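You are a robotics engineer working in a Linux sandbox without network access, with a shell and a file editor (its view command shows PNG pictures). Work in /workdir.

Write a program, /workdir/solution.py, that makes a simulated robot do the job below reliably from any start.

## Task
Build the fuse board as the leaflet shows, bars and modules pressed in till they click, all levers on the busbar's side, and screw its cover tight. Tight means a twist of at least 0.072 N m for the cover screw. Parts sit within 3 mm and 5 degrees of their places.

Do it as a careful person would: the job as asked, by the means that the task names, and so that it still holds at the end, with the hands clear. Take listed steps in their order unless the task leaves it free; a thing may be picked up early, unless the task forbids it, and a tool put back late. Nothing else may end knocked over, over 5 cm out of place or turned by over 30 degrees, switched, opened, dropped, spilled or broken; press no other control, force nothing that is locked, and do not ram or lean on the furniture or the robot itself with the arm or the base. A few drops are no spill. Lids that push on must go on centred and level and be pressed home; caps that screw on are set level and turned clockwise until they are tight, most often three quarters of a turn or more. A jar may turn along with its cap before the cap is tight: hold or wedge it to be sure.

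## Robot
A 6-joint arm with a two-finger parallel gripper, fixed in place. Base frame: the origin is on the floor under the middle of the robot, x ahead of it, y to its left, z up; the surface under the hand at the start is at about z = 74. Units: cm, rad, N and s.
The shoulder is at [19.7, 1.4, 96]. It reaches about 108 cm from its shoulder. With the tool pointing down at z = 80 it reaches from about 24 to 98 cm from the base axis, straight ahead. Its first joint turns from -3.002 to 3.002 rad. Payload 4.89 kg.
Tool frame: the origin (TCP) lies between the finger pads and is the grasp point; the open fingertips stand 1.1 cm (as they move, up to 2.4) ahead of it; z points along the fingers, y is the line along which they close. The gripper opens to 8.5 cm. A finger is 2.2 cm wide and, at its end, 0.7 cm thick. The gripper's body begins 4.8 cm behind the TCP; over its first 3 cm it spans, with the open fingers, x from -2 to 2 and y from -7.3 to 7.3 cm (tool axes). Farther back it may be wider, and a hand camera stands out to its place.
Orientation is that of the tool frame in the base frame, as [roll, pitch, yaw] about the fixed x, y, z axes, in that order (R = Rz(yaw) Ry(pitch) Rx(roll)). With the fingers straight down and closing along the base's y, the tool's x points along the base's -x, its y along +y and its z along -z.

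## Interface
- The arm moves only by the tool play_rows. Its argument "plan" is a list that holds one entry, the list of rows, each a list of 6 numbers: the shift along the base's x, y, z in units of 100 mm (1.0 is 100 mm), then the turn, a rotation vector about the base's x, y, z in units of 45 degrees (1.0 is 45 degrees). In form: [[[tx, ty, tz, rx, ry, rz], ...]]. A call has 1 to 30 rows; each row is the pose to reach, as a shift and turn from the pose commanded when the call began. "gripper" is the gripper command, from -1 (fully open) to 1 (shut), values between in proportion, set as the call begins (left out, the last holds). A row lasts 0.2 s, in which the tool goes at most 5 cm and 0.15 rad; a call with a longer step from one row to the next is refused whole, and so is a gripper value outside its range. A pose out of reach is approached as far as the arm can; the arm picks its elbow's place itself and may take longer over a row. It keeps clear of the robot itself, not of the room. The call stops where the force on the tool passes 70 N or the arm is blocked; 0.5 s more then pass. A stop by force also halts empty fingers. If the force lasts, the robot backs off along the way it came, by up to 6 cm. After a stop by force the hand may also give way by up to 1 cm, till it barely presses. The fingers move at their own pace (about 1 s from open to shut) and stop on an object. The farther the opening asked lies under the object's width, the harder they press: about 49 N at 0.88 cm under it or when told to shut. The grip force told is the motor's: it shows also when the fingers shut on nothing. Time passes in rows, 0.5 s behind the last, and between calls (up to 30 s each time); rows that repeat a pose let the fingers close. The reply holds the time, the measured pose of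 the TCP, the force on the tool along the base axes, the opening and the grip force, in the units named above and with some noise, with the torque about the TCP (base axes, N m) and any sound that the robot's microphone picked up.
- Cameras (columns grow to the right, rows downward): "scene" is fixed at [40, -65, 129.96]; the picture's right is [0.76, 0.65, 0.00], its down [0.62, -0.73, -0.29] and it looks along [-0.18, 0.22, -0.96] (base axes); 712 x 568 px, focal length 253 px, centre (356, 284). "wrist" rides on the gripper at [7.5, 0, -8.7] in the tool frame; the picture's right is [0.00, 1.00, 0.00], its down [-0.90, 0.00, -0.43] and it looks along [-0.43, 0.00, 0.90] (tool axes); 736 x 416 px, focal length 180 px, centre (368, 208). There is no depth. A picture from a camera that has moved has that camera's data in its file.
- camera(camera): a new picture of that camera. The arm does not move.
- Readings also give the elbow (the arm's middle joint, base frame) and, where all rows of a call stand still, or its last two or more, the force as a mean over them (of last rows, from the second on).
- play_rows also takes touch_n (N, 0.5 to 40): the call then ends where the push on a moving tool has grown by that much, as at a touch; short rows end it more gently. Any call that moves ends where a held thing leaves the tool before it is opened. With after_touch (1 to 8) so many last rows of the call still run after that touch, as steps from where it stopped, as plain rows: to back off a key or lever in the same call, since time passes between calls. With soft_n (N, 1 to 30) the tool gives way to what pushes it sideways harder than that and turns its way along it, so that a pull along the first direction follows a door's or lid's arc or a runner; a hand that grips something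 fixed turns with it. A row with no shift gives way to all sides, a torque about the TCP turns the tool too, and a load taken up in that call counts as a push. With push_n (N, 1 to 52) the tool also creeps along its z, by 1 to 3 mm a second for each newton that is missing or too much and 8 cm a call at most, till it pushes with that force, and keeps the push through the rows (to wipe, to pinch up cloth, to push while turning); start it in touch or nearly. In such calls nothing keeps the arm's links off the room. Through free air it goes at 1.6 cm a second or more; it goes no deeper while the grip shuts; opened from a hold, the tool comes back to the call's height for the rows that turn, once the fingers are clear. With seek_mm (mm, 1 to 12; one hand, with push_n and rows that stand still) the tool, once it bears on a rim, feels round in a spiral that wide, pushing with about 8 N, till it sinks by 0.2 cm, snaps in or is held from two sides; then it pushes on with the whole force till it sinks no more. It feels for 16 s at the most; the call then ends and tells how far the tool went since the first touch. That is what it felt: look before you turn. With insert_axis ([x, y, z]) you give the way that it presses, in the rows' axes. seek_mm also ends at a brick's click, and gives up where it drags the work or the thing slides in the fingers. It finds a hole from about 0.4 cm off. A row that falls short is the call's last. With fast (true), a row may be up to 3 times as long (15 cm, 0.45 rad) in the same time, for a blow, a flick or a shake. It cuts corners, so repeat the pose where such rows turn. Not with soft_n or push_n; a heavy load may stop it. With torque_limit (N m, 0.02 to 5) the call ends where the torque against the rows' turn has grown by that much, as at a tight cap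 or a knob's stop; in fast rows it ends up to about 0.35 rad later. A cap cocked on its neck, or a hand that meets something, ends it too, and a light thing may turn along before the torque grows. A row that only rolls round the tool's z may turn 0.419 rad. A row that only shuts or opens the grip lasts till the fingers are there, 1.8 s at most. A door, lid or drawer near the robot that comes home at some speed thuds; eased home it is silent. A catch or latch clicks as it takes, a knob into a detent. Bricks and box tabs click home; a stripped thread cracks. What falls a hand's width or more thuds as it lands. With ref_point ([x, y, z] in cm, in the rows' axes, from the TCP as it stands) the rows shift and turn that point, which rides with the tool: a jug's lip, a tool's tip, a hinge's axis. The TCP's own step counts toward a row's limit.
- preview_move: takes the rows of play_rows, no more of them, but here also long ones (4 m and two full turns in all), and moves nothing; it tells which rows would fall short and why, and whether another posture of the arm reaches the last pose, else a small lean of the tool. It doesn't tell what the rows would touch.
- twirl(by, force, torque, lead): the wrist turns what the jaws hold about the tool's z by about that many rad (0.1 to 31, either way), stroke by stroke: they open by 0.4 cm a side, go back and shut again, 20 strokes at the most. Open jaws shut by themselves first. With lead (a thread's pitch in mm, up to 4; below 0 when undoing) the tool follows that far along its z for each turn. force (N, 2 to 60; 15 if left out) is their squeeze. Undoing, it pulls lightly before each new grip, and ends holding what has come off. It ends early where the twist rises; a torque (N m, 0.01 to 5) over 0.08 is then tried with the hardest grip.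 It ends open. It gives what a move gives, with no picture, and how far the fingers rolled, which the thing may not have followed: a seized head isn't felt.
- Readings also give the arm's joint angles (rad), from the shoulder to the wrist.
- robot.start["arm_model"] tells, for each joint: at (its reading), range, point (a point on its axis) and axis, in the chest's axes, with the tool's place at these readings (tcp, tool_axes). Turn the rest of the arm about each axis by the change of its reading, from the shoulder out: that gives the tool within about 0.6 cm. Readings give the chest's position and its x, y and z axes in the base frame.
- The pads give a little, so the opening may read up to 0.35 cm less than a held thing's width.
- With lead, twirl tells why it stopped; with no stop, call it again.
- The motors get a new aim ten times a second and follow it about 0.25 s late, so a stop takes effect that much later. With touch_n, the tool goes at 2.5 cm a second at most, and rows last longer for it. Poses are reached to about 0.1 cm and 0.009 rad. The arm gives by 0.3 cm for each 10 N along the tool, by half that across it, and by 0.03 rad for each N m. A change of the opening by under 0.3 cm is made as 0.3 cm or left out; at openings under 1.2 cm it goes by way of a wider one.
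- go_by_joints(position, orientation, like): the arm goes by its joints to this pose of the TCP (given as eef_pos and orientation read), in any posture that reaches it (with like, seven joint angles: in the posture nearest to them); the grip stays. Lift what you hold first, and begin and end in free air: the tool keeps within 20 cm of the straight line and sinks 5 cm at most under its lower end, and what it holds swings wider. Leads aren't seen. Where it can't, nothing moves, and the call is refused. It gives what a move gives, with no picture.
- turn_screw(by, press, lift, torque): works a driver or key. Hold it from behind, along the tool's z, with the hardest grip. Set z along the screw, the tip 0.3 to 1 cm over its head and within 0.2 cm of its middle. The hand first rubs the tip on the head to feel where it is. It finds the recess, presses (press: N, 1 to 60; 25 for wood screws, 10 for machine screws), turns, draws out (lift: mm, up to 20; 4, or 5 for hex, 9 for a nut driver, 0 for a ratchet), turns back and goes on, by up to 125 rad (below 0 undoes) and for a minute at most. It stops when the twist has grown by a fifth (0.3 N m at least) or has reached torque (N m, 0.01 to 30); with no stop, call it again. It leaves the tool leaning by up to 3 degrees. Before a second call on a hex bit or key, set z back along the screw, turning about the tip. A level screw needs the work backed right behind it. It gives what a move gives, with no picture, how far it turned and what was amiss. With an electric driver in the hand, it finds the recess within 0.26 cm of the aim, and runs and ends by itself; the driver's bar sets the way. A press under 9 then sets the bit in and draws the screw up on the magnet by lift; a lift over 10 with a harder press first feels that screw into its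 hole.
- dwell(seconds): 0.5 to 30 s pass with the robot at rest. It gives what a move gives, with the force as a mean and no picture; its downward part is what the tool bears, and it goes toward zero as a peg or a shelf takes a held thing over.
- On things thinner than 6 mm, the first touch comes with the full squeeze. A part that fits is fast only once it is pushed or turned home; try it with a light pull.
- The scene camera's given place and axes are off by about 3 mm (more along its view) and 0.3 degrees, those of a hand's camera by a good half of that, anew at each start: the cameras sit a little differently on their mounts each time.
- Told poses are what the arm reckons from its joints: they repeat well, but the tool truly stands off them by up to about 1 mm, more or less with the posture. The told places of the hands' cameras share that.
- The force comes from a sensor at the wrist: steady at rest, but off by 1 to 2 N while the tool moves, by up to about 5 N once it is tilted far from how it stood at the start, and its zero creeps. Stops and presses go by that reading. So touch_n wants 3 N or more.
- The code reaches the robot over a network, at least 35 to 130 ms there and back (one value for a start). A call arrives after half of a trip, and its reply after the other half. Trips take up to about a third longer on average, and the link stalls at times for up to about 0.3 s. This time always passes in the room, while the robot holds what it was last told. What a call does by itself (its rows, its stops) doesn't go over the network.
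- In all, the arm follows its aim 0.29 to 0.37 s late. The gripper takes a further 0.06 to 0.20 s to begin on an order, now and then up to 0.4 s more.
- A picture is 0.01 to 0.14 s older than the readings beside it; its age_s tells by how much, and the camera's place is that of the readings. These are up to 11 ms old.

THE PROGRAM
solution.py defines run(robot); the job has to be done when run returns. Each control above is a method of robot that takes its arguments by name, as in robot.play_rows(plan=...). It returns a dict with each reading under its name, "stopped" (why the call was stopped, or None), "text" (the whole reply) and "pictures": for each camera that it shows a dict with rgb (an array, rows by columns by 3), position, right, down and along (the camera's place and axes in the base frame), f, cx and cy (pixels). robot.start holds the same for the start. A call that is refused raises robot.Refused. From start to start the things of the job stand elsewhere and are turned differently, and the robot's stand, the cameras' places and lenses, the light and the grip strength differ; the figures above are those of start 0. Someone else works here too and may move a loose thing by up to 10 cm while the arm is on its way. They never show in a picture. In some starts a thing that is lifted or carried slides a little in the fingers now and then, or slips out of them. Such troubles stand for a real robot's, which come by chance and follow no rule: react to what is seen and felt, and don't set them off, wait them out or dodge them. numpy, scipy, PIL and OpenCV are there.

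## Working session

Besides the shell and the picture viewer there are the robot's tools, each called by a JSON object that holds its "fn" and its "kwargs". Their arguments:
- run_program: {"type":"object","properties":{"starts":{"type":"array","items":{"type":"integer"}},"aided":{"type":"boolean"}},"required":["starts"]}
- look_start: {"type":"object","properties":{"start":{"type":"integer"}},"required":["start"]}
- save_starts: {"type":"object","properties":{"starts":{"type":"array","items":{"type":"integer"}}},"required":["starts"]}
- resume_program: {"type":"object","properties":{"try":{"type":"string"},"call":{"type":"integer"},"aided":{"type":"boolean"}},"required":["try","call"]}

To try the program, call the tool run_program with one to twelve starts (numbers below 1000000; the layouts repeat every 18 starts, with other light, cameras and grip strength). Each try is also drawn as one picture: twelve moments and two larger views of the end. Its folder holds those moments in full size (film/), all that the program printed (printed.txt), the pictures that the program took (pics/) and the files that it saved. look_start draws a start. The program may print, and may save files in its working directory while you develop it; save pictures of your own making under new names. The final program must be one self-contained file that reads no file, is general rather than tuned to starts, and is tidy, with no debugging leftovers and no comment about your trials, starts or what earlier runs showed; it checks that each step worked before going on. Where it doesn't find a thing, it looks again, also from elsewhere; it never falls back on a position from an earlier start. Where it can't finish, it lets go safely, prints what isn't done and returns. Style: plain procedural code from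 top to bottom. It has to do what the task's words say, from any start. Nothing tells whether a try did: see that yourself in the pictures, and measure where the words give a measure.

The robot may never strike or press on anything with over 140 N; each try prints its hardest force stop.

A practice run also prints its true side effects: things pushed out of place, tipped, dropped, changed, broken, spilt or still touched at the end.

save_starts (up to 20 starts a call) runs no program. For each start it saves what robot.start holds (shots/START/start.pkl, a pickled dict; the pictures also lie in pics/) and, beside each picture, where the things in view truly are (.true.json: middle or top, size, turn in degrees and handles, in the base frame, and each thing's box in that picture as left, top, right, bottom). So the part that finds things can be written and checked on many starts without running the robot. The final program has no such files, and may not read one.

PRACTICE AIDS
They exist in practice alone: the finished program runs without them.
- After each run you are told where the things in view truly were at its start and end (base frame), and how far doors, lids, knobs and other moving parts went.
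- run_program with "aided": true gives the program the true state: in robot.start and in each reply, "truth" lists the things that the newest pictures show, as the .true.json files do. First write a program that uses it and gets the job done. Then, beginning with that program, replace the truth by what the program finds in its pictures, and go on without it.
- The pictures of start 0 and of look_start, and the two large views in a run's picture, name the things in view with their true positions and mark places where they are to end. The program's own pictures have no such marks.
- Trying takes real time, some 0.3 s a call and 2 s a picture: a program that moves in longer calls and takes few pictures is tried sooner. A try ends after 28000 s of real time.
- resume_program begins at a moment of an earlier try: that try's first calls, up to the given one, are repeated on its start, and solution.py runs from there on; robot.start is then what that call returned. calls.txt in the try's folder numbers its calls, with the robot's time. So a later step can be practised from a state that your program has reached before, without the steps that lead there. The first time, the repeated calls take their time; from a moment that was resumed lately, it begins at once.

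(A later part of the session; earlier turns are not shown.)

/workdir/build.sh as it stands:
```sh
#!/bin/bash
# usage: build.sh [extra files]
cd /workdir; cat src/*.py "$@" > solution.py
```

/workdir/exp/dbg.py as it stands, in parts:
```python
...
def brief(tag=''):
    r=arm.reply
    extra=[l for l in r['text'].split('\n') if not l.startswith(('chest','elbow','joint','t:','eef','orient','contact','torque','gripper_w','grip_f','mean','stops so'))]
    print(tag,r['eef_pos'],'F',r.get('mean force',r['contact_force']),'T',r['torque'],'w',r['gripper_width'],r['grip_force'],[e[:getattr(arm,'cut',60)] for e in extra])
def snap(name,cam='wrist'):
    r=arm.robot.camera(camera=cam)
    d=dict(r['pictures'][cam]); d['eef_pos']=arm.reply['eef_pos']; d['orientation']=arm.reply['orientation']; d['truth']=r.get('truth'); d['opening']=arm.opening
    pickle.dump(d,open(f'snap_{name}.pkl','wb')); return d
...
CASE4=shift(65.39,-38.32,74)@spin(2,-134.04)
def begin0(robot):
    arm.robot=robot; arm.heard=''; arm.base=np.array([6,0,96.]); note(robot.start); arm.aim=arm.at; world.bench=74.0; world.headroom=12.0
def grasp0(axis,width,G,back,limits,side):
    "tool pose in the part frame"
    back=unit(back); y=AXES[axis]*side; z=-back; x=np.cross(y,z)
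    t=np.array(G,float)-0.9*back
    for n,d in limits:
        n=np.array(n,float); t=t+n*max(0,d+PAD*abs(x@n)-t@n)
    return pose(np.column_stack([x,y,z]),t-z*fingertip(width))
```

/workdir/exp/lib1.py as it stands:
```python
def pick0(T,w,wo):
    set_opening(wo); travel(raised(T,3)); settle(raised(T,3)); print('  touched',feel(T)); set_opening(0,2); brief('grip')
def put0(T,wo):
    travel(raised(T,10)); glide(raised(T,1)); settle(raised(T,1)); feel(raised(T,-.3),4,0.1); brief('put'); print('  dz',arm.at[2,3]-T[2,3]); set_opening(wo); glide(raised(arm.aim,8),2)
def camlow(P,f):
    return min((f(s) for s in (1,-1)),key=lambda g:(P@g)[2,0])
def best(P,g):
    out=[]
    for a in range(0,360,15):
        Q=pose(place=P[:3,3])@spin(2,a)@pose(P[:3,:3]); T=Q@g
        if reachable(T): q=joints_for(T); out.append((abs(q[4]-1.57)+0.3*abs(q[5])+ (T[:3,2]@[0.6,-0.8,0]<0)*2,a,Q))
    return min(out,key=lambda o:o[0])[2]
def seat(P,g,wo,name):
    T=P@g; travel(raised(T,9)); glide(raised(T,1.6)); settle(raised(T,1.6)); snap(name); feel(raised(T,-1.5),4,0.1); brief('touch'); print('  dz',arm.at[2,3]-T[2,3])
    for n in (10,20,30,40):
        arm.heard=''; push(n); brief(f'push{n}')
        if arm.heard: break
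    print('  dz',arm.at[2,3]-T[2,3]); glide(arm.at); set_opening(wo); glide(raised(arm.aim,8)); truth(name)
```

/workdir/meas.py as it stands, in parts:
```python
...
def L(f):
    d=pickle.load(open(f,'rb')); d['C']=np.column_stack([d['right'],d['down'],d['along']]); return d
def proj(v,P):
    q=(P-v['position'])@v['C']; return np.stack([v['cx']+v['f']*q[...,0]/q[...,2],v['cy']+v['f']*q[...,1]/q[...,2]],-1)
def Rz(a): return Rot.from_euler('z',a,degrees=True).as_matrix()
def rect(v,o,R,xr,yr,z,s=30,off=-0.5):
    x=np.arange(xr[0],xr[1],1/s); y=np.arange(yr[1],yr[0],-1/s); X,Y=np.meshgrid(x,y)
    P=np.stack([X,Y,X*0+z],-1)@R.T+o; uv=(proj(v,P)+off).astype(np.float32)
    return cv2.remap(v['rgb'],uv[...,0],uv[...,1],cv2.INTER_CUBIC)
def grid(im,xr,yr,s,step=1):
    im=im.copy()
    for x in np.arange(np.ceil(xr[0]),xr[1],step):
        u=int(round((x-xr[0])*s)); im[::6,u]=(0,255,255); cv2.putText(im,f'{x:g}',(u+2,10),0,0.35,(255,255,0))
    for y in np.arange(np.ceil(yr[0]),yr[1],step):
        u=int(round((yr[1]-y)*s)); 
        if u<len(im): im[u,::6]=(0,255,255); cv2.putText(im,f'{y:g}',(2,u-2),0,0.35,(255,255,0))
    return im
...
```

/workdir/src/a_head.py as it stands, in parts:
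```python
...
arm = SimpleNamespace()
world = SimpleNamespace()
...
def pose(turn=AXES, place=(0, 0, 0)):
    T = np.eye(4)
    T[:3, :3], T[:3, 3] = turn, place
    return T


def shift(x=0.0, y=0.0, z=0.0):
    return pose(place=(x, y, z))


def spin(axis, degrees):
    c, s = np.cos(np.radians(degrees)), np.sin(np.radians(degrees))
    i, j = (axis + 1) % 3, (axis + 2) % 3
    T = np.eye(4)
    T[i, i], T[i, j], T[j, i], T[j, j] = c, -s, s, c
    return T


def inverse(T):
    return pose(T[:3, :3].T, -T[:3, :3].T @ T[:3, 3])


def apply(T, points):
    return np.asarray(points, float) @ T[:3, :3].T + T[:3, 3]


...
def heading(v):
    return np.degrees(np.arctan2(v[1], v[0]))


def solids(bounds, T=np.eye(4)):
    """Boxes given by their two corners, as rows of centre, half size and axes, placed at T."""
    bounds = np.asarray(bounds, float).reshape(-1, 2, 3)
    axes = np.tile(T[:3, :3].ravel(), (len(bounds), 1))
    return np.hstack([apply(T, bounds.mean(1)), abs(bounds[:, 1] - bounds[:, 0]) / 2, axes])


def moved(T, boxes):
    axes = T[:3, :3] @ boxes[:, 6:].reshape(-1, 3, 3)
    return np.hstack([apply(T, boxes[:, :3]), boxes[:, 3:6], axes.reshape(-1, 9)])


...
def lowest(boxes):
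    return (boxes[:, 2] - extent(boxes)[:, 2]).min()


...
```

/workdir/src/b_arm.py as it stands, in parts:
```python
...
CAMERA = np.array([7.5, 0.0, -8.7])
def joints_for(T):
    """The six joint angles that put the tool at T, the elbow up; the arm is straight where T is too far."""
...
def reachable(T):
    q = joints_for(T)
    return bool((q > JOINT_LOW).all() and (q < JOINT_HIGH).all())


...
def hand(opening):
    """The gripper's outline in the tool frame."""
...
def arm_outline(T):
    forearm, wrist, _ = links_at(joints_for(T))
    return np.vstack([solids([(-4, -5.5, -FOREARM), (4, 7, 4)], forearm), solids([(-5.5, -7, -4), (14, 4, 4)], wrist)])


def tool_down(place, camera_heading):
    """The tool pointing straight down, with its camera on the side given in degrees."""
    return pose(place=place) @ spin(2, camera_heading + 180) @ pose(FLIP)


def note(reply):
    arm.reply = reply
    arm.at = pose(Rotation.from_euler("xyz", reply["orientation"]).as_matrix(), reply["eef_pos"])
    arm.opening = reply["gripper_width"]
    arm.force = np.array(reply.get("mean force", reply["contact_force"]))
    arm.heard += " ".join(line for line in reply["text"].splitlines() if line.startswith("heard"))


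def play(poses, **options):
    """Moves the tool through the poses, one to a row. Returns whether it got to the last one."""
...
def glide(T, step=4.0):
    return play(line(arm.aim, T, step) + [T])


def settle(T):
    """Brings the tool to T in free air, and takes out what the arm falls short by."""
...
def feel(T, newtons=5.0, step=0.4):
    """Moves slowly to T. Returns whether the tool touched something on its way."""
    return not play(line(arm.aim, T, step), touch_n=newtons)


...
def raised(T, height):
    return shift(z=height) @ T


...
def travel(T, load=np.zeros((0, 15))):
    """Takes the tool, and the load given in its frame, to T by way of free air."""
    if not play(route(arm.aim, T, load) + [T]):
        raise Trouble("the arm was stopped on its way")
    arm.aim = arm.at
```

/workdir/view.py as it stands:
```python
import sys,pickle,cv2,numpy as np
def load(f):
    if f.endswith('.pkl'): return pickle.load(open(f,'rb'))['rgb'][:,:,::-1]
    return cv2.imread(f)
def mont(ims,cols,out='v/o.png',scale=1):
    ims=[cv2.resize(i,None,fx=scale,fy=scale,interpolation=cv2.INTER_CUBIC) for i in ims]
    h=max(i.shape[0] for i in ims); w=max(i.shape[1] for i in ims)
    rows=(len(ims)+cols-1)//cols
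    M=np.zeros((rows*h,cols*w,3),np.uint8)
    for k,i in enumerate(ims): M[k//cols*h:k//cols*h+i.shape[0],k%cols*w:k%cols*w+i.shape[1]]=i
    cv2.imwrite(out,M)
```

View /workdir/v/o.png

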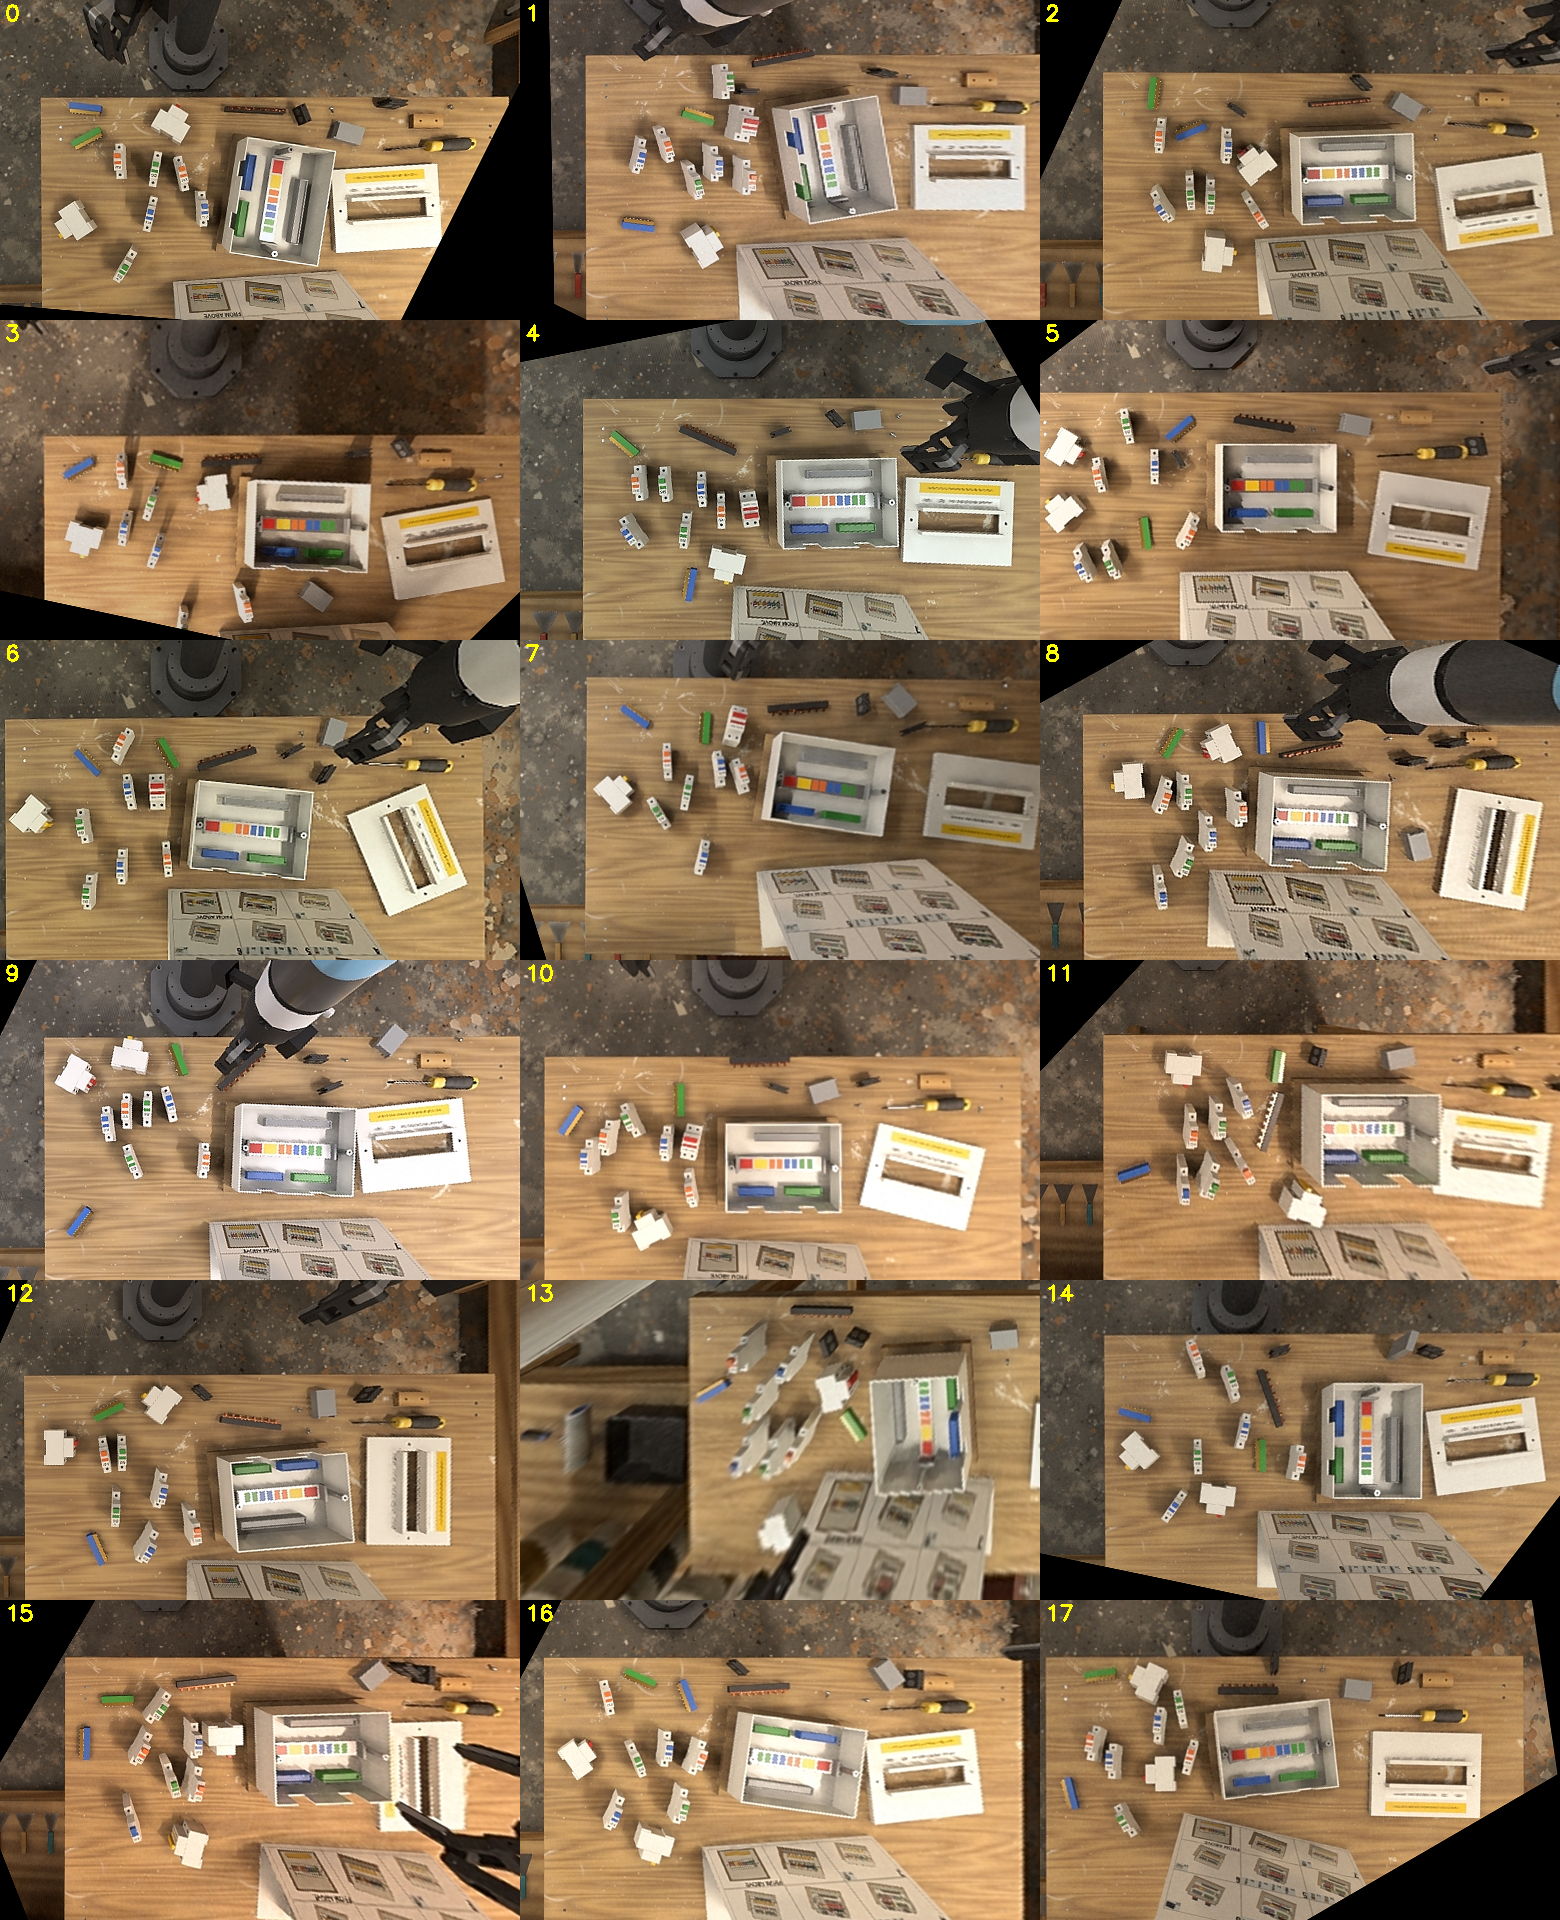

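```bash
cd /workdir; cat > exp/e12.py <<'E'
def run(robot):
    arm.robot=robot; arm.heard=''; arm.base=np.array([6,0,96.]); world.bench=74.0; world.headroom=13; arm.cut=100
    note(robot.dwell(seconds=0.5)); arm.aim=arm.at
    F=shift(80,-8,74)@spin(2,45)
    for k,(x,y,h) in enumerate([(4,-1,135),(10,-1,135),(-2,-1,135),(4,6,135),(4,-7,135),(4,9,135)]):
        T=tool_down(apply(F,(x,y,6)),h)@shift(x=-7.5)
        if not reachable(T): print('no',k); continue
        travel(T); snap(f'd{k}')
E
./build.sh exp/dbg.py exp/lib1.py exp/e12.py
```

```text
(no output)
```

{"fn": "resume_program", "kwargs": {"try": "runs/016_start4", "call": 201}}

```text
start 4: the program ran to its end; ended at 469 s after 13 calls; force stops 0; side effects: none; picture: runs/018_start4/film.png
truly, at the start (base frame, cm): fuse board case middle [65.3, -38.3, 77.7], turned -134.0 degrees; cable entry middle [45.1, -35.2, 75.7], turned -117.0 degrees; cable entry middle [52.2, -23.3, 75.7], turned 178.0 degrees; fuse board cover middle [91.8, -19.6, 75.3], turned -138.0 degrees; earth bar middle [19.9, -64.3, 74.6], turned 5.0 degrees; neutral bar middle [55.7, -77.4, 74.6], turned -55.0 degrees; busbar middle [33.8, -48.7, 74.6], turned -159.0 degrees; main switch middle [52.5, -53.6, 77.9], turned 52.0 degrees; earth leakage switch middle [58.4, -67.5, 75.8], turned -57.0 degrees; orange lever breaker middle [29.8, -67.5, 77.9], turned -132.0 degrees; orange lever breaker middle [48.0, -58.6, 77.9], turned -134.0 degrees; blue lever breaker middle [41.2, -58.2, 77.9], turned -132.0 degrees; blue lever breaker middle [36.8, -76.9, 77.9], turned -101.0 degrees; green lever breaker middle [45.3, -67.8, 77.9], turned -140.0 degrees; green lever breaker middle [34.3, -63.4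, 77.9], turned -131.0 degrees; blanking module middle [58.2, -17.7, 74.9], turned -130.0 degrees
truly, at the end (base frame, cm): fuse board case middle [65.4, -38.3, 77.7], turned -134.0 degrees; cable entry middle [45.1, -35.2, 75.7], turned -117.0 degrees; cable entry middle [52.2, -23.3, 75.7], turned 178.0 degrees; fuse board cover middle [65.3, -38.4, 81.9], turned -134.0 degrees; earth bar middle [19.9, -64.3, 74.6], turned 5.0 degrees; neutral bar middle [55.7, -77.4, 74.6], turned -55.0 degrees; busbar middle [33.8, -48.7, 74.6], turned -159.0 degrees; main switch middle [52.5, -53.6, 77.9], turned 52.0 degrees; earth leakage switch middle [58.4, -67.5, 75.8], turned -57.0 degrees; orange lever breaker middle [29.8, -67.5, 77.9], turned -132.0 degrees; orange lever breaker middle [48.0, -58.6, 77.9], turned -134.0 degrees; blue lever breaker middle [41.2, -58.2, 77.9], turned -132.0 degrees; blue lever breaker middle [36.8, -76.9, 77.9], turned -101.0 degrees; green lever breaker middle [45.3, -67.8, 77.9], turned -140.0 degrees; green lever breaker middle [34.3, -63.4, 77.9], turned -131.0 degrees; blanking module middle [71.6, -31.8, 80.0], turned 46.0 degrees
```

```bash
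cd /workdir; cat > /tmp/a.py <<'E'
import sys,os; sys.path.insert(0,'/workdir')
from view import *
from meas import *
ims=[]
for k in (0,1,3,4,5):
    f=f'runs/018_start4/snap_d{k}.pkl'
    if not os.path.exists(f): continue
    v=L(f); print((v['position']-[80,-8,74])@Rz(45))
    r=rect(v,np.array([80,-8,74]),Rz(45),(-7,17),(-4,1.5),1.4,50)
    ims.append(grid(r,(-7,17),(-4,1.5),50)[:,:,::-1])
mont(ims,1)
E
python3 /tmp/a.py
```

```text
[ 4.03757972 -0.92630988 14.78      ]
[ 9.99141882 -1.0111627  14.63      ]
[ 4.05879292  6.02454978 14.68      ]
[ 3.98808225 -6.94378859 14.74      ]
[ 4.13657467  8.94490078 14.69      ]
```

View /workdir/v/o.png

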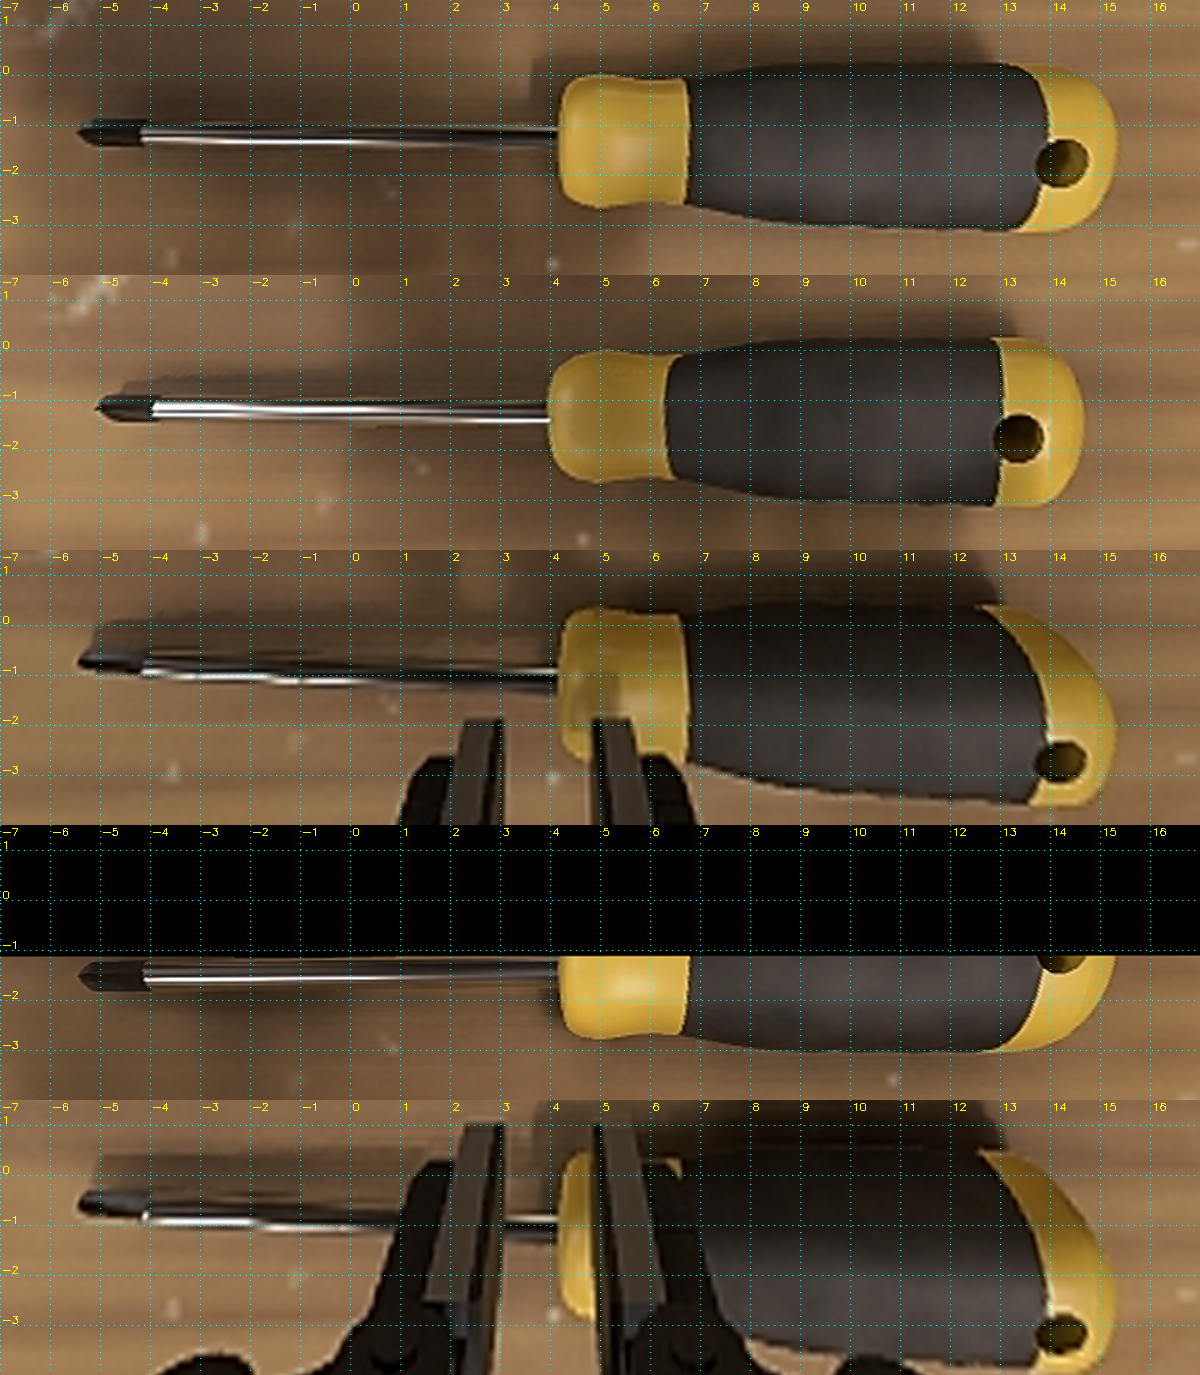

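```bash
cd /workdir; cat > exp/e13.py <<'E'
def run(robot):
    arm.robot=robot; arm.heard=''; arm.base=np.array([6,0,96.]); world.bench=74.0; world.headroom=13; arm.cut=100
    note(robot.dwell(seconds=0.5)); arm.aim=arm.at
    F=shift(80,-8,74)@spin(2,45)
    D=F@shift(-6.06,-1.15,0.535)@spin(2,-0.8)@spin(1,90-3.1)   # z to the butt, x down
    up=D[2,:3]
    g=min((grasp0(1,3.26,(0,0,15),up,[],k) for k in (1,-1)),key=lambda g:abs(joints_for(D@g)[5]))
    print(reachable(D@g)); pick0(D@g,3.26,5); glide(raised(arm.aim,3)); brief('lift')
    Q=shift(96,-18,74.535)@spin(2,155)@spin(1,90-3.1)
    print(reachable(Q@g),joints_for(Q@g))
    put0(Q@g,5)
    T=tool_down(apply(Q,(0,0,12))+[0,0,8],65)@shift(x=-7.5); travel(T); snap('laid')
    c,s=np.cos(np.radians(62-3.1)),np.sin(np.radians(62-3.1))
    g=max((grasp0(1,3.26,(0,0,16.7),(-c,0,s),[((-1,0,0),-1.3)],k) for k in (1,-1)),key=lambda g:(Q@g)[2,0])
    print(reachable(Q@g),joints_for(Q@g),lowest(moved(Q@g,hand(3.3))),lowest(arm_outline(Q@g)))
    pick0(Q@g,3.26,5); glide(raised(arm.aim,5)); snap('held')
    H=CASE4@shift(-11.7,0,8.01+1)
    T=min((H@spin(2,a)@g for a in range(0,360,10)),key=lambda T:abs(joints_for(T)[5]))
    travel(raised(T,3),moved(inverse(g),solids([(-1,-1,0),(1,1,20)]))); settle(T); snap('above'); print(repr(T),repr(g))
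E
./build.sh exp/dbg.py exp/lib1.py exp/e13.py
```

```text
(no output)
```

{"fn": "resume_program", "kwargs": {"try": "runs/016_start4", "call": 201}}

```text
start 4: the program ran to its end; ended at 529 s after 36 calls; force stops 0; side effects: fb driver is still touched; picture: runs/019_start4/film.png
truly, at the start (base frame, cm): fuse board case middle [65.3, -38.3, 77.7], turned -134.0 degrees; cable entry middle [45.1, -35.2, 75.7], turned -117.0 degrees; cable entry middle [52.2, -23.3, 75.7], turned 178.0 degrees; fuse board cover middle [91.8, -19.6, 75.3], turned -138.0 degrees; earth bar middle [19.9, -64.3, 74.6], turned 5.0 degrees; neutral bar middle [55.7, -77.4, 74.6], turned -55.0 degrees; busbar middle [33.8, -48.7, 74.6], turned -159.0 degrees; main switch middle [52.5, -53.6, 77.9], turned 52.0 degrees; earth leakage switch middle [58.4, -67.5, 75.8], turned -57.0 degrees; orange lever breaker middle [29.8, -67.5, 77.9], turned -132.0 degrees; orange lever breaker middle [48.0, -58.6, 77.9], turned -134.0 degrees; blue lever breaker middle [41.2, -58.2, 77.9], turned -132.0 degrees; blue lever breaker middle [36.8, -76.9, 77.9], turned -101.0 degrees; green lever breaker middle [45.3, -67.8, 77.9], turned -140.0 degrees; green lever breaker middle [34.3, -63.4, 77.9], turned -131.0 degrees; blanking module middle [58.2, -17.7, 74.9], turned -130.0 degrees
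truly, at the end (base frame, cm): fuse board case middle [65.1, -38.4, 77.7], turned -134.0 degrees; cable entry middle [45.1, -35.2, 75.7], turned -117.0 degrees; cable entry middle [52.2, -23.3, 75.7], turned 178.0 degrees; fuse board cover middle [65.1, -38.4, 81.9], turned -134.0 degrees; earth bar middle [19.9, -64.3, 74.6], turned 5.0 degrees; neutral bar middle [55.7, -77.4, 74.6], turned -55.0 degrees; busbar middle [33.8, -48.7, 74.6], turned -159.0 degrees; main switch middle [52.5, -53.6, 77.9], turned 52.0 degrees; earth leakage switch middle [58.4, -67.5, 75.8], turned -57.0 degrees; orange lever breaker middle [29.8, -67.5, 77.9], turned -132.0 degrees; orange lever breaker middle [48.0, -58.6, 77.9], turned -134.0 degrees; blue lever breaker middle [41.2, -58.2, 77.9], turned -132.0 degrees; blue lever breaker middle [36.8, -76.9, 77.9], turned -101.0 degrees; green lever breaker middle [45.3, -67.8, 77.9], turned -140.0 degrees; green lever breaker middle [34.3, -63.4, 77.9], turned -131.0 degrees; blanking module middle [71.3, -31.8, 80.0], turned 46.0 degrees
True
  touched False
grip [87.27, -2.71, 76.83] F [1.76, -0.32, 0.49] T [-0.06, 0.27, 0.03] w 3.37 45.3 []
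lift [87.26, -2.67, 79.78] F [0.4, -0.1, 0.0] T [0.04, 0.02, 0.01] w 3.37 45.1 []
False [-0.32573312  0.90033793  1.24806395  2.14840189  1.57079633 -3.03099346]
put [82.43, -11.71, 76.86] F [1.4, 0.6, 1.7] T [-0.12, 0.21, 0.01] w 3.37 44.5 ['stopped in row 13: the force on the tool changed by as much as was asked; the commanded pose now lie']
  dz 0.056792769646293095
False [-0.27866093  1.0028546   1.81251097  3.78344335  1.70103145 -3.05246317] 74.13125422681426 74.92972246716073
  touched False
grip [79.73, -10.45, 76.39] F [4.37, 0.37, 1.54] T [-0.01, 0.51, -0.22] w 3.4 44.8 []
array([[ -0.70954313,   0.55977154,   0.42802378,  72.81125748],
       [  0.47931395,   0.82864698,  -0.28914066, -29.42834635],
       [ -0.51653333,   0.        ,  -0.85626708, 100.95760258],
       [  0.        ,   0.        ,   0.        ,   1.        ]]) array([[-0.85626708,  0.        ,  0.51653333, -0.85937578],
       [ 0.        ,  1.        , -0.        ,  0.        ],
       [-0.51653333,  0.        , -0.85626708, 17.94760258],
       [ 0.        ,  0.        ,  0.        ,  1.        ]])
```

```bash
cd /workdir; cat > /tmp/a.py <<'E'
import sys; sys.path.insert(0,'/workdir')
from view import *
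ims=[load(f'runs/019_start4/snap_{k}.pkl') for k in ('laid','held','above')]
ims.append(cv2.resize(ims[-1][0:104,276:460],None,fx=4,fy=4,interpolation=cv2.INTER_CUBIC))
mont(ims,2)
E
python3 /tmp/a.py
```

```text
(no output)
```

View /workdir/v/o.png

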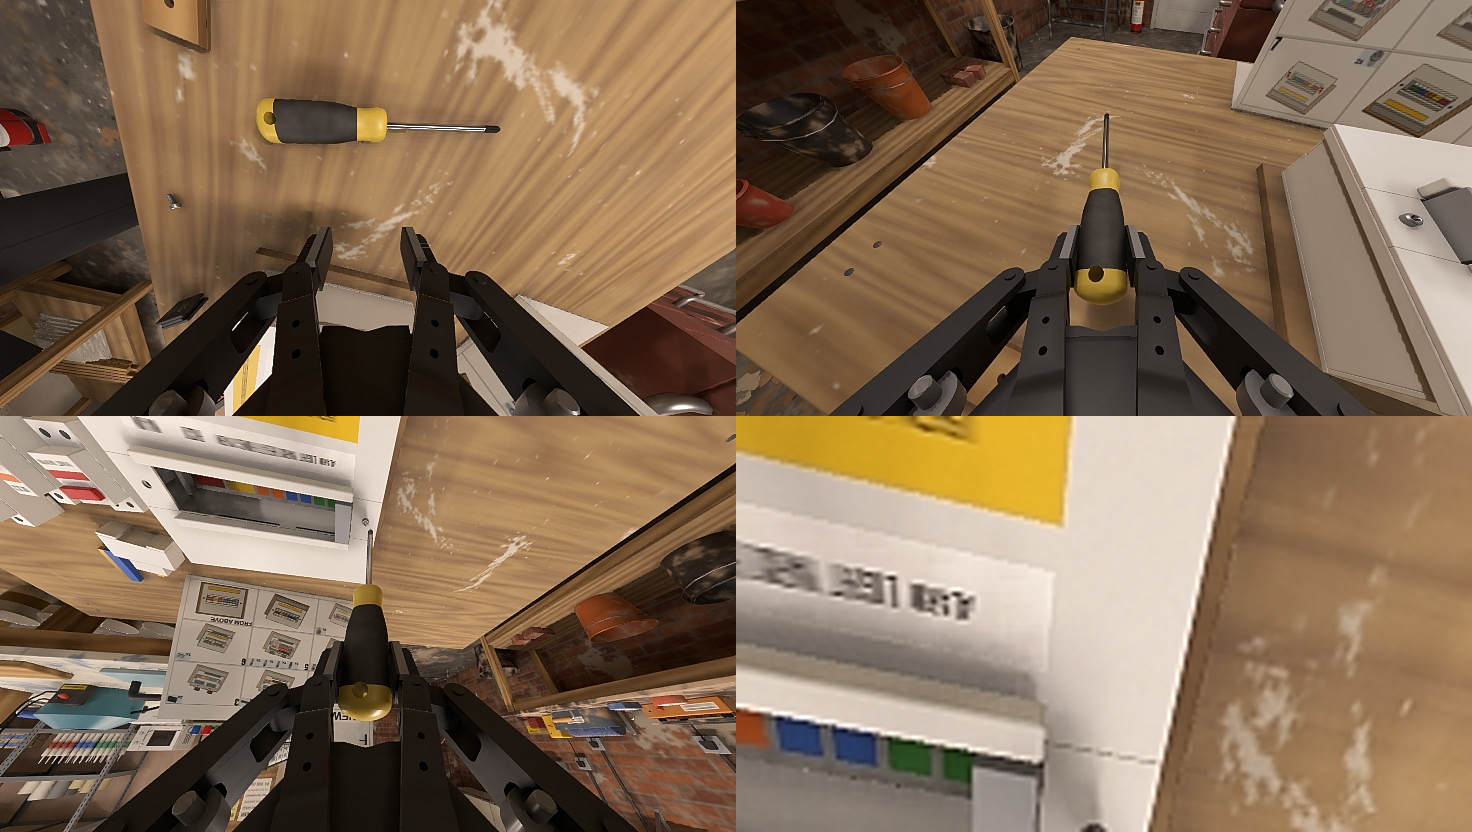

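```bash
cd /workdir; tail -2 runs/019_start4/calls.txt; cat > /tmp/a.py <<'E'
import sys; sys.path.insert(0,'/workdir')
from view import *
from meas import *
v=L('runs/019_start4/snap_above.pkl'); h=L('runs/019_start4/snap_held.pkl')
mont([x['rgb'][95:135,348:388,::-1] for x in (v,h)],2,scale=12)
R=Rot.from_euler('xyz',v['orientation']).as_matrix(); 
g=np.array([[-0.85626708,  0.        ,  0.51653333, -0.85937578],[ 0.        ,  1.        , -0.        ,  0.        ],[-0.51653333,  0.        , -0.85626708, 17.94760258],[0,0,0,1]])
tip=np.linalg.inv(g)[:3,3]; print(tip, R@tip+v['eef_pos'], proj(v,R@tip+v['eef_pos']), proj(v,np.array([73.52,-29.91,82.0])))
E
python3 /tmp/a.py
```

```text
236 528.6 s play_rows
237 528.7 s camera
[ 8.53467979  0.         15.81183759] [ 73.49129046 -29.93876968  83.04257296] [367.6974892 112.6211164] [368.02372286 108.10258402]
```

View /workdir/v/o.png

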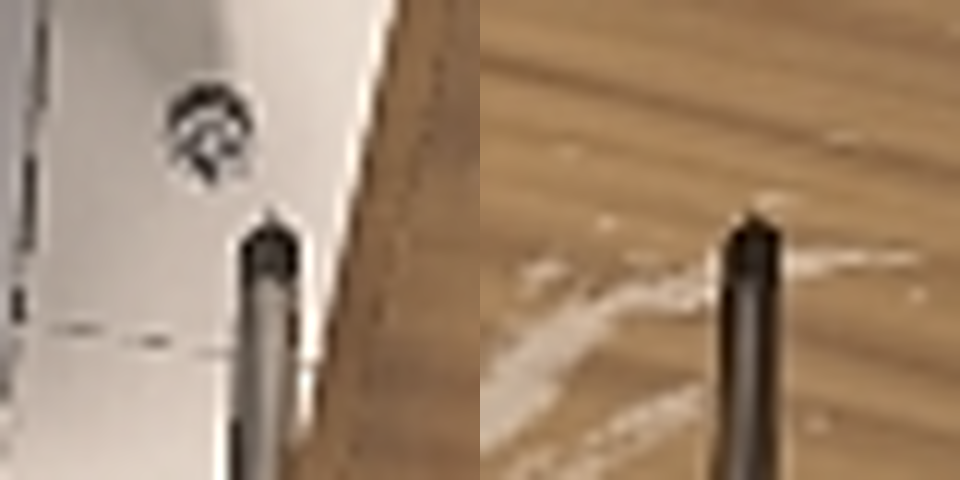

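```bash
cd /workdir; cat > exp/e14.py <<'E'
def hit(v,uv,z):
    d=np.array(v['along'])+np.array(v['right'])*(uv[0]-v['cx'])/v['f']+np.array(v['down'])*(uv[1]-v['cy'])/v['f']; p=np.array(v['position'])
    return p+d*(z-p[2])/d[2]
def run(robot):
    arm.robot=robot; arm.heard=''; arm.base=np.array([6,0,96.]); world.bench=74.0; world.headroom=13; arm.cut=100
    note(robot.dwell(seconds=0.5)); arm.aim=arm.at
    v=snap('a'); tip=hit(v,(370.6,112.7),83.04); head=hit(v,(365.4,106.6),82.0); print(tip,head)
    local=apply(inverse(arm.at),tip)
    settle(shift(*(head-tip)[:2],-0.6)@arm.at); snap('b')
    note(robot.dwell(seconds=2)); F0=arm.force; T0=np.array(arm.reply['torque']); print(F0,T0)
    def tell(tag):
        p=apply(arm.at,local); F=arm.force-F0; M=np.array(arm.reply['torque'])-T0+np.cross((arm.at[:3,3]-p)/100,F)
        print(tag,p.round(2),F.round(1),M.round(3),arm.reply['torque'][2],arm.reply['stopped'],arm.heard)
    feel(raised(arm.at,-1.5),4,0.05); tell('touch'); snap('c')
    A=raised(arm.at,-0.22); play([A]*3); tell('press'); p=apply(A,local)
    for k in range(1,37):
        play([pose(place=p)@spin(2,-5*k)@pose(place=-p)@A]*4); tell(5*k)
        if k%9==0: snap(f'd{k//9}')
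E
./build.sh exp/dbg.py exp/lib1.py exp/e14.py
```

```text
(no output)
```

{"fn": "resume_program", "kwargs": {"try": "runs/019_start4", "call": 236}}

```text
start 4: the program crashed; ended at 594 s after 47 calls; force stops 0; side effects: fb driver is still touched; picture: runs/020_start4/film.png
truly, at the start (base frame, cm): fuse board case middle [65.3, -38.3, 77.7], turned -134.0 degrees; cable entry middle [45.1, -35.2, 75.7], turned -117.0 degrees; cable entry middle [52.2, -23.3, 75.7], turned 178.0 degrees; fuse board cover middle [91.8, -19.6, 75.3], turned -138.0 degrees; earth bar middle [19.9, -64.3, 74.6], turned 5.0 degrees; neutral bar middle [55.7, -77.4, 74.6], turned -55.0 degrees; busbar middle [33.8, -48.7, 74.6], turned -159.0 degrees; main switch middle [52.5, -53.6, 77.9], turned 52.0 degrees; earth leakage switch middle [58.4, -67.5, 75.8], turned -57.0 degrees; orange lever breaker middle [29.8, -67.5, 77.9], turned -132.0 degrees; orange lever breaker middle [48.0, -58.6, 77.9], turned -134.0 degrees; blue lever breaker middle [41.2, -58.2, 77.9], turned -132.0 degrees; blue lever breaker middle [36.8, -76.9, 77.9], turned -101.0 degrees; green lever breaker middle [45.3, -67.8, 77.9], turned -140.0 degrees; green lever breaker middle [34.3, -63.4, 77.9], turned -131.0 degrees; blanking module middle [58.2, -17.7, 74.9], turned -130.0 degrees
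truly, at the end (base frame, cm): fuse board case middle [65.1, -38.4, 77.7], turned -134.0 degrees; cable entry middle [45.1, -35.2, 75.7], turned -117.0 degrees; cable entry middle [52.2, -23.3, 75.7], turned 178.0 degrees; fuse board cover middle [65.1, -38.4, 81.9], turned -134.0 degrees; earth bar middle [19.9, -64.3, 74.6], turned 5.0 degrees; neutral bar middle [55.7, -77.4, 74.6], turned -55.0 degrees; busbar middle [33.8, -48.7, 74.6], turned -159.0 degrees; main switch middle [52.5, -53.6, 77.9], turned 52.0 degrees; earth leakage switch middle [58.4, -67.5, 75.8], turned -57.0 degrees; orange lever breaker middle [29.8, -67.5, 77.9], turned -132.0 degrees; orange lever breaker middle [48.0, -58.6, 77.9], turned -134.0 degrees; blue lever breaker middle [41.2, -58.2, 77.9], turned -132.0 degrees; blue lever breaker middle [36.8, -76.9, 77.9], turned -101.0 degrees; green lever breaker middle [45.3, -67.8, 77.9], turned -140.0 degrees; green lever breaker middle [34.3, -63.4, 77.9], turned -131.0 degrees; blanking module middle [71.3, -31.8, 80.0], turned 46.0 degrees
8 ] [-0.9  0.1  2.9] [ 0.048 -0.281  0.129] 0.0 None 
65 [ 73.12 -29.95  81.8 ] [ 0.1 -0.2  3.7] [ 0.015 -0.11   0.169] 0.05 None 
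70 [ 73.12 -29.95  81.8 ] [-0.4 -0.4  2.5] [ 0.143 -0.374  0.304] 0.18 None 
75 [ 73.13 -29.93  81.8 ] [-1.3  0.2  2.8] [ 0.053 -0.491  0.312] 0.18 None 
80 [ 73.14 -29.95  81.79] [-0.6 -0.6  3.2] [ 0.246 -0.324  0.305] 0.18 None 
85 [ 73.14 -29.99  81.81] [-0.9 -0.1  2.6] [ 0.067 -0.434  0.418] 0.29 None 
90 [ 73.13 -29.97  81.82] [-0.7  0.1  2.9] [-0.079 -0.47   0.487] 0.36 None 
95 [ 73.13 -29.97  81.8 ] [-0.9 -0.2  2.8] [ 0.034 -0.455  0.517] 0.39 None 
100 [ 73.15 -29.94  81.82] [-0.6  0.4  2.7] [-0.15  -0.396  0.577] 0.45 None 
105 [ 73.14 -29.95  81.83] [-1.6 -0.3  3.5] [ 0.174 -0.559  0.601] 0.47 None 
110 [ 73.15 -29.97  81.83] [-1.5 -0.4  2.6] [ 0.125 -0.704  0.63 ] 0.5 None 
115 [ 73.18 -29.93  81.82] [-2.   0.6  3.4] [ 0.053 -0.689  0.779] 0.64 None 
120 [ 73.15 -29.96  81.81] [-1.5 -0.3  3.4] [ 0.013 -0.648  0.769] 0.64 None 
125 [ 73.15 -29.95  81.82] [-2.7 -0.4  2.9] [ 0.136 -0.907  0.875] 0.74 None 
130 [ 73.18 -29.96  81.83] [-2.1  0.1  2.6] [ 0.022 -0.791  0.914] 0.78 None 
135 [ 73.15 -29.97  81.81] [-2.6  0.3  3.4] [ 0.051 -0.923  0.935] 0.8 None 
140 [ 73.16 -29.98  81.81] [-2.2 -0.7  3.2] [ 0.179 -0.849  0.893] 0.77 None 
145 [ 73.17 -29.98  81.8 ] [-3.4  0.   3. ] [-0.014 -1.141  1.115] 0.98 None 
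150 [ 73.22 -30.    81.84] [-2.4  0.9  3.3] [-0.274 -0.904  1.275] 1.14 None 
155 [ 73.23 -30.    81.8 ] [-2.2  0.3  4.7] [-0.155 -0.955  1.189] 1.06 None 
160 [ 73.25 -30.01  81.82] [-1.8 -0.4  6.6] [ 0.086 -1.1    1.143] 1.02 None 
165 [ 73.24 -30.01  81.82] [-1.9 -0.7  6.4] [ 0.145 -1.095  1.111] 0.99 None 
Traceback (most recent call last):
  File "solution.py", line 338, in run
    play([pose(place=p)@spin(2,-5*k)@pose(place=-p)@A]*4); tell(5*k)
    ~~~~^^^^^^^^^^^^^^^^^^^^^^^^^^^^^^^^^^^^^^^^^^^^^^^^^
  File "solution.py", line 210, in play
    note(arm.robot.play_rows(plan=[rows], **options))
         ~~~~~~~~~~~~~~~~~~~^^^^^^^^^^^^^^^^^^^^^^^^
Refused: row 1 steps farther than a row can; nothing moved
```

```bash
cd /workdir; head -12 runs/020_start4/printed.txt
```

```text
[ 73.67553869 -29.66532157  83.04      ] [ 73.16698751 -30.08481108  82.        ]
[3.27 0.61 0.99] [ 0.02  0.53 -0.12]
touch [ 73.16 -30.03  81.93] [-0.8 -0.6  0.7] [ 0.151 -0.301  0.067] -0.06 stopped in row 16: the force on the tool changed by as much as was asked; the commanded pose now lies on the row's line, as far along as the tool got 
press [ 73.16 -30.02  81.93] [-1.2 -0.4  3.9] [ 0.113 -0.322  0.076] -0.05 None 
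5 [ 73.16 -29.99  81.92] [-0.9 -0.   4.1] [-0.045 -0.309 -0.007] -0.13 None 
10 [ 73.16 -30.    81.92] [-0.1  0.4  4.6] [-0.057 -0.038 -0.053] -0.17 None 
15 [ 73.15 -30.    81.92] [-0.5 -0.4  3.6] [ 0.186 -0.108 -0.034] -0.16 None 
20 [ 73.15 -30.01  81.82] [ 0.1 -0.4  2.7] [ 0.146 -0.015 -0.037] -0.16 None 
25 [ 73.17 -29.99  81.81] [-0.9 -1.2  3.3] [ 0.382 -0.272  0.024] -0.11 None 
30 [ 73.14 -30.    81.8 ] [-0.8 -0.9  2.6] [ 0.069 -0.152 -0.038] -0.17 None 
35 [ 73.13 -30.    81.8 ] [-0.3 -0.2  2.9] [ 0.136 -0.193  0.034] -0.09 None 
40 [ 73.18 -29.99  81.81] [ 0.2 -0.7  2.7] [ 0.211 -0.104  0.013] -0.11 None 
```

```bash
cd /workdir
cat > exp/e15.py <<'E'
def vantage(point, distance, lean=0, side=0, roll=0):
    return (pose(place=point) @ spin(2, heading(arm.base - point) + side) @ spin(1, lean) @ spin(2, roll - side)
            @ tool_down((0, 0, 0), 0) @ shift(*(-CAMERA - (0, 0, distance))))
def run(robot):
    begin0(robot); world.headroom=14
    tr=robot.start['truth']; pickle.dump(robot.start,open('start.pkl','wb'))
    P=[np.array([*t['centre'][:2],74]) for t in tr]
    cov=[p for p,t in zip(P,tr) if 'cover' in t['name']][0]; case=[p for p,t in zip(P,tr) if 'case' in t['name']][0]
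    P+=[cov+np.array([-14,14,0]),cov+np.array([-27,6,0])]
    todo=list(P); pts=[]
    while todo:
        p=max(todo,key=lambda p:sum(np.linalg.norm(p-q)<13 for q in todo)); pts.append(p); todo=[q for q in todo if np.linalg.norm(p-q)>=13]
    pts.sort(key=lambda p:heading(p-arm.base))
    for k,p in enumerate(pts):
        T=[T for T in (vantage(p,34,l) for l in (0,10,20,30,40)) if reachable(T)][0]
        travel(T); snap(f's{k}')
    for k,(l,s,r) in enumerate([(0,0,0),(25,0,90),(25,90,-90),(25,-90,140),(15,0,-140)]):
        T=vantage(case+(0,0,3),25,l,s,r)
        if reachable(T): travel(T); snap(f'c{k}')
E
./build.sh exp/dbg.py exp/e15.py
```

```text
(no output)
```

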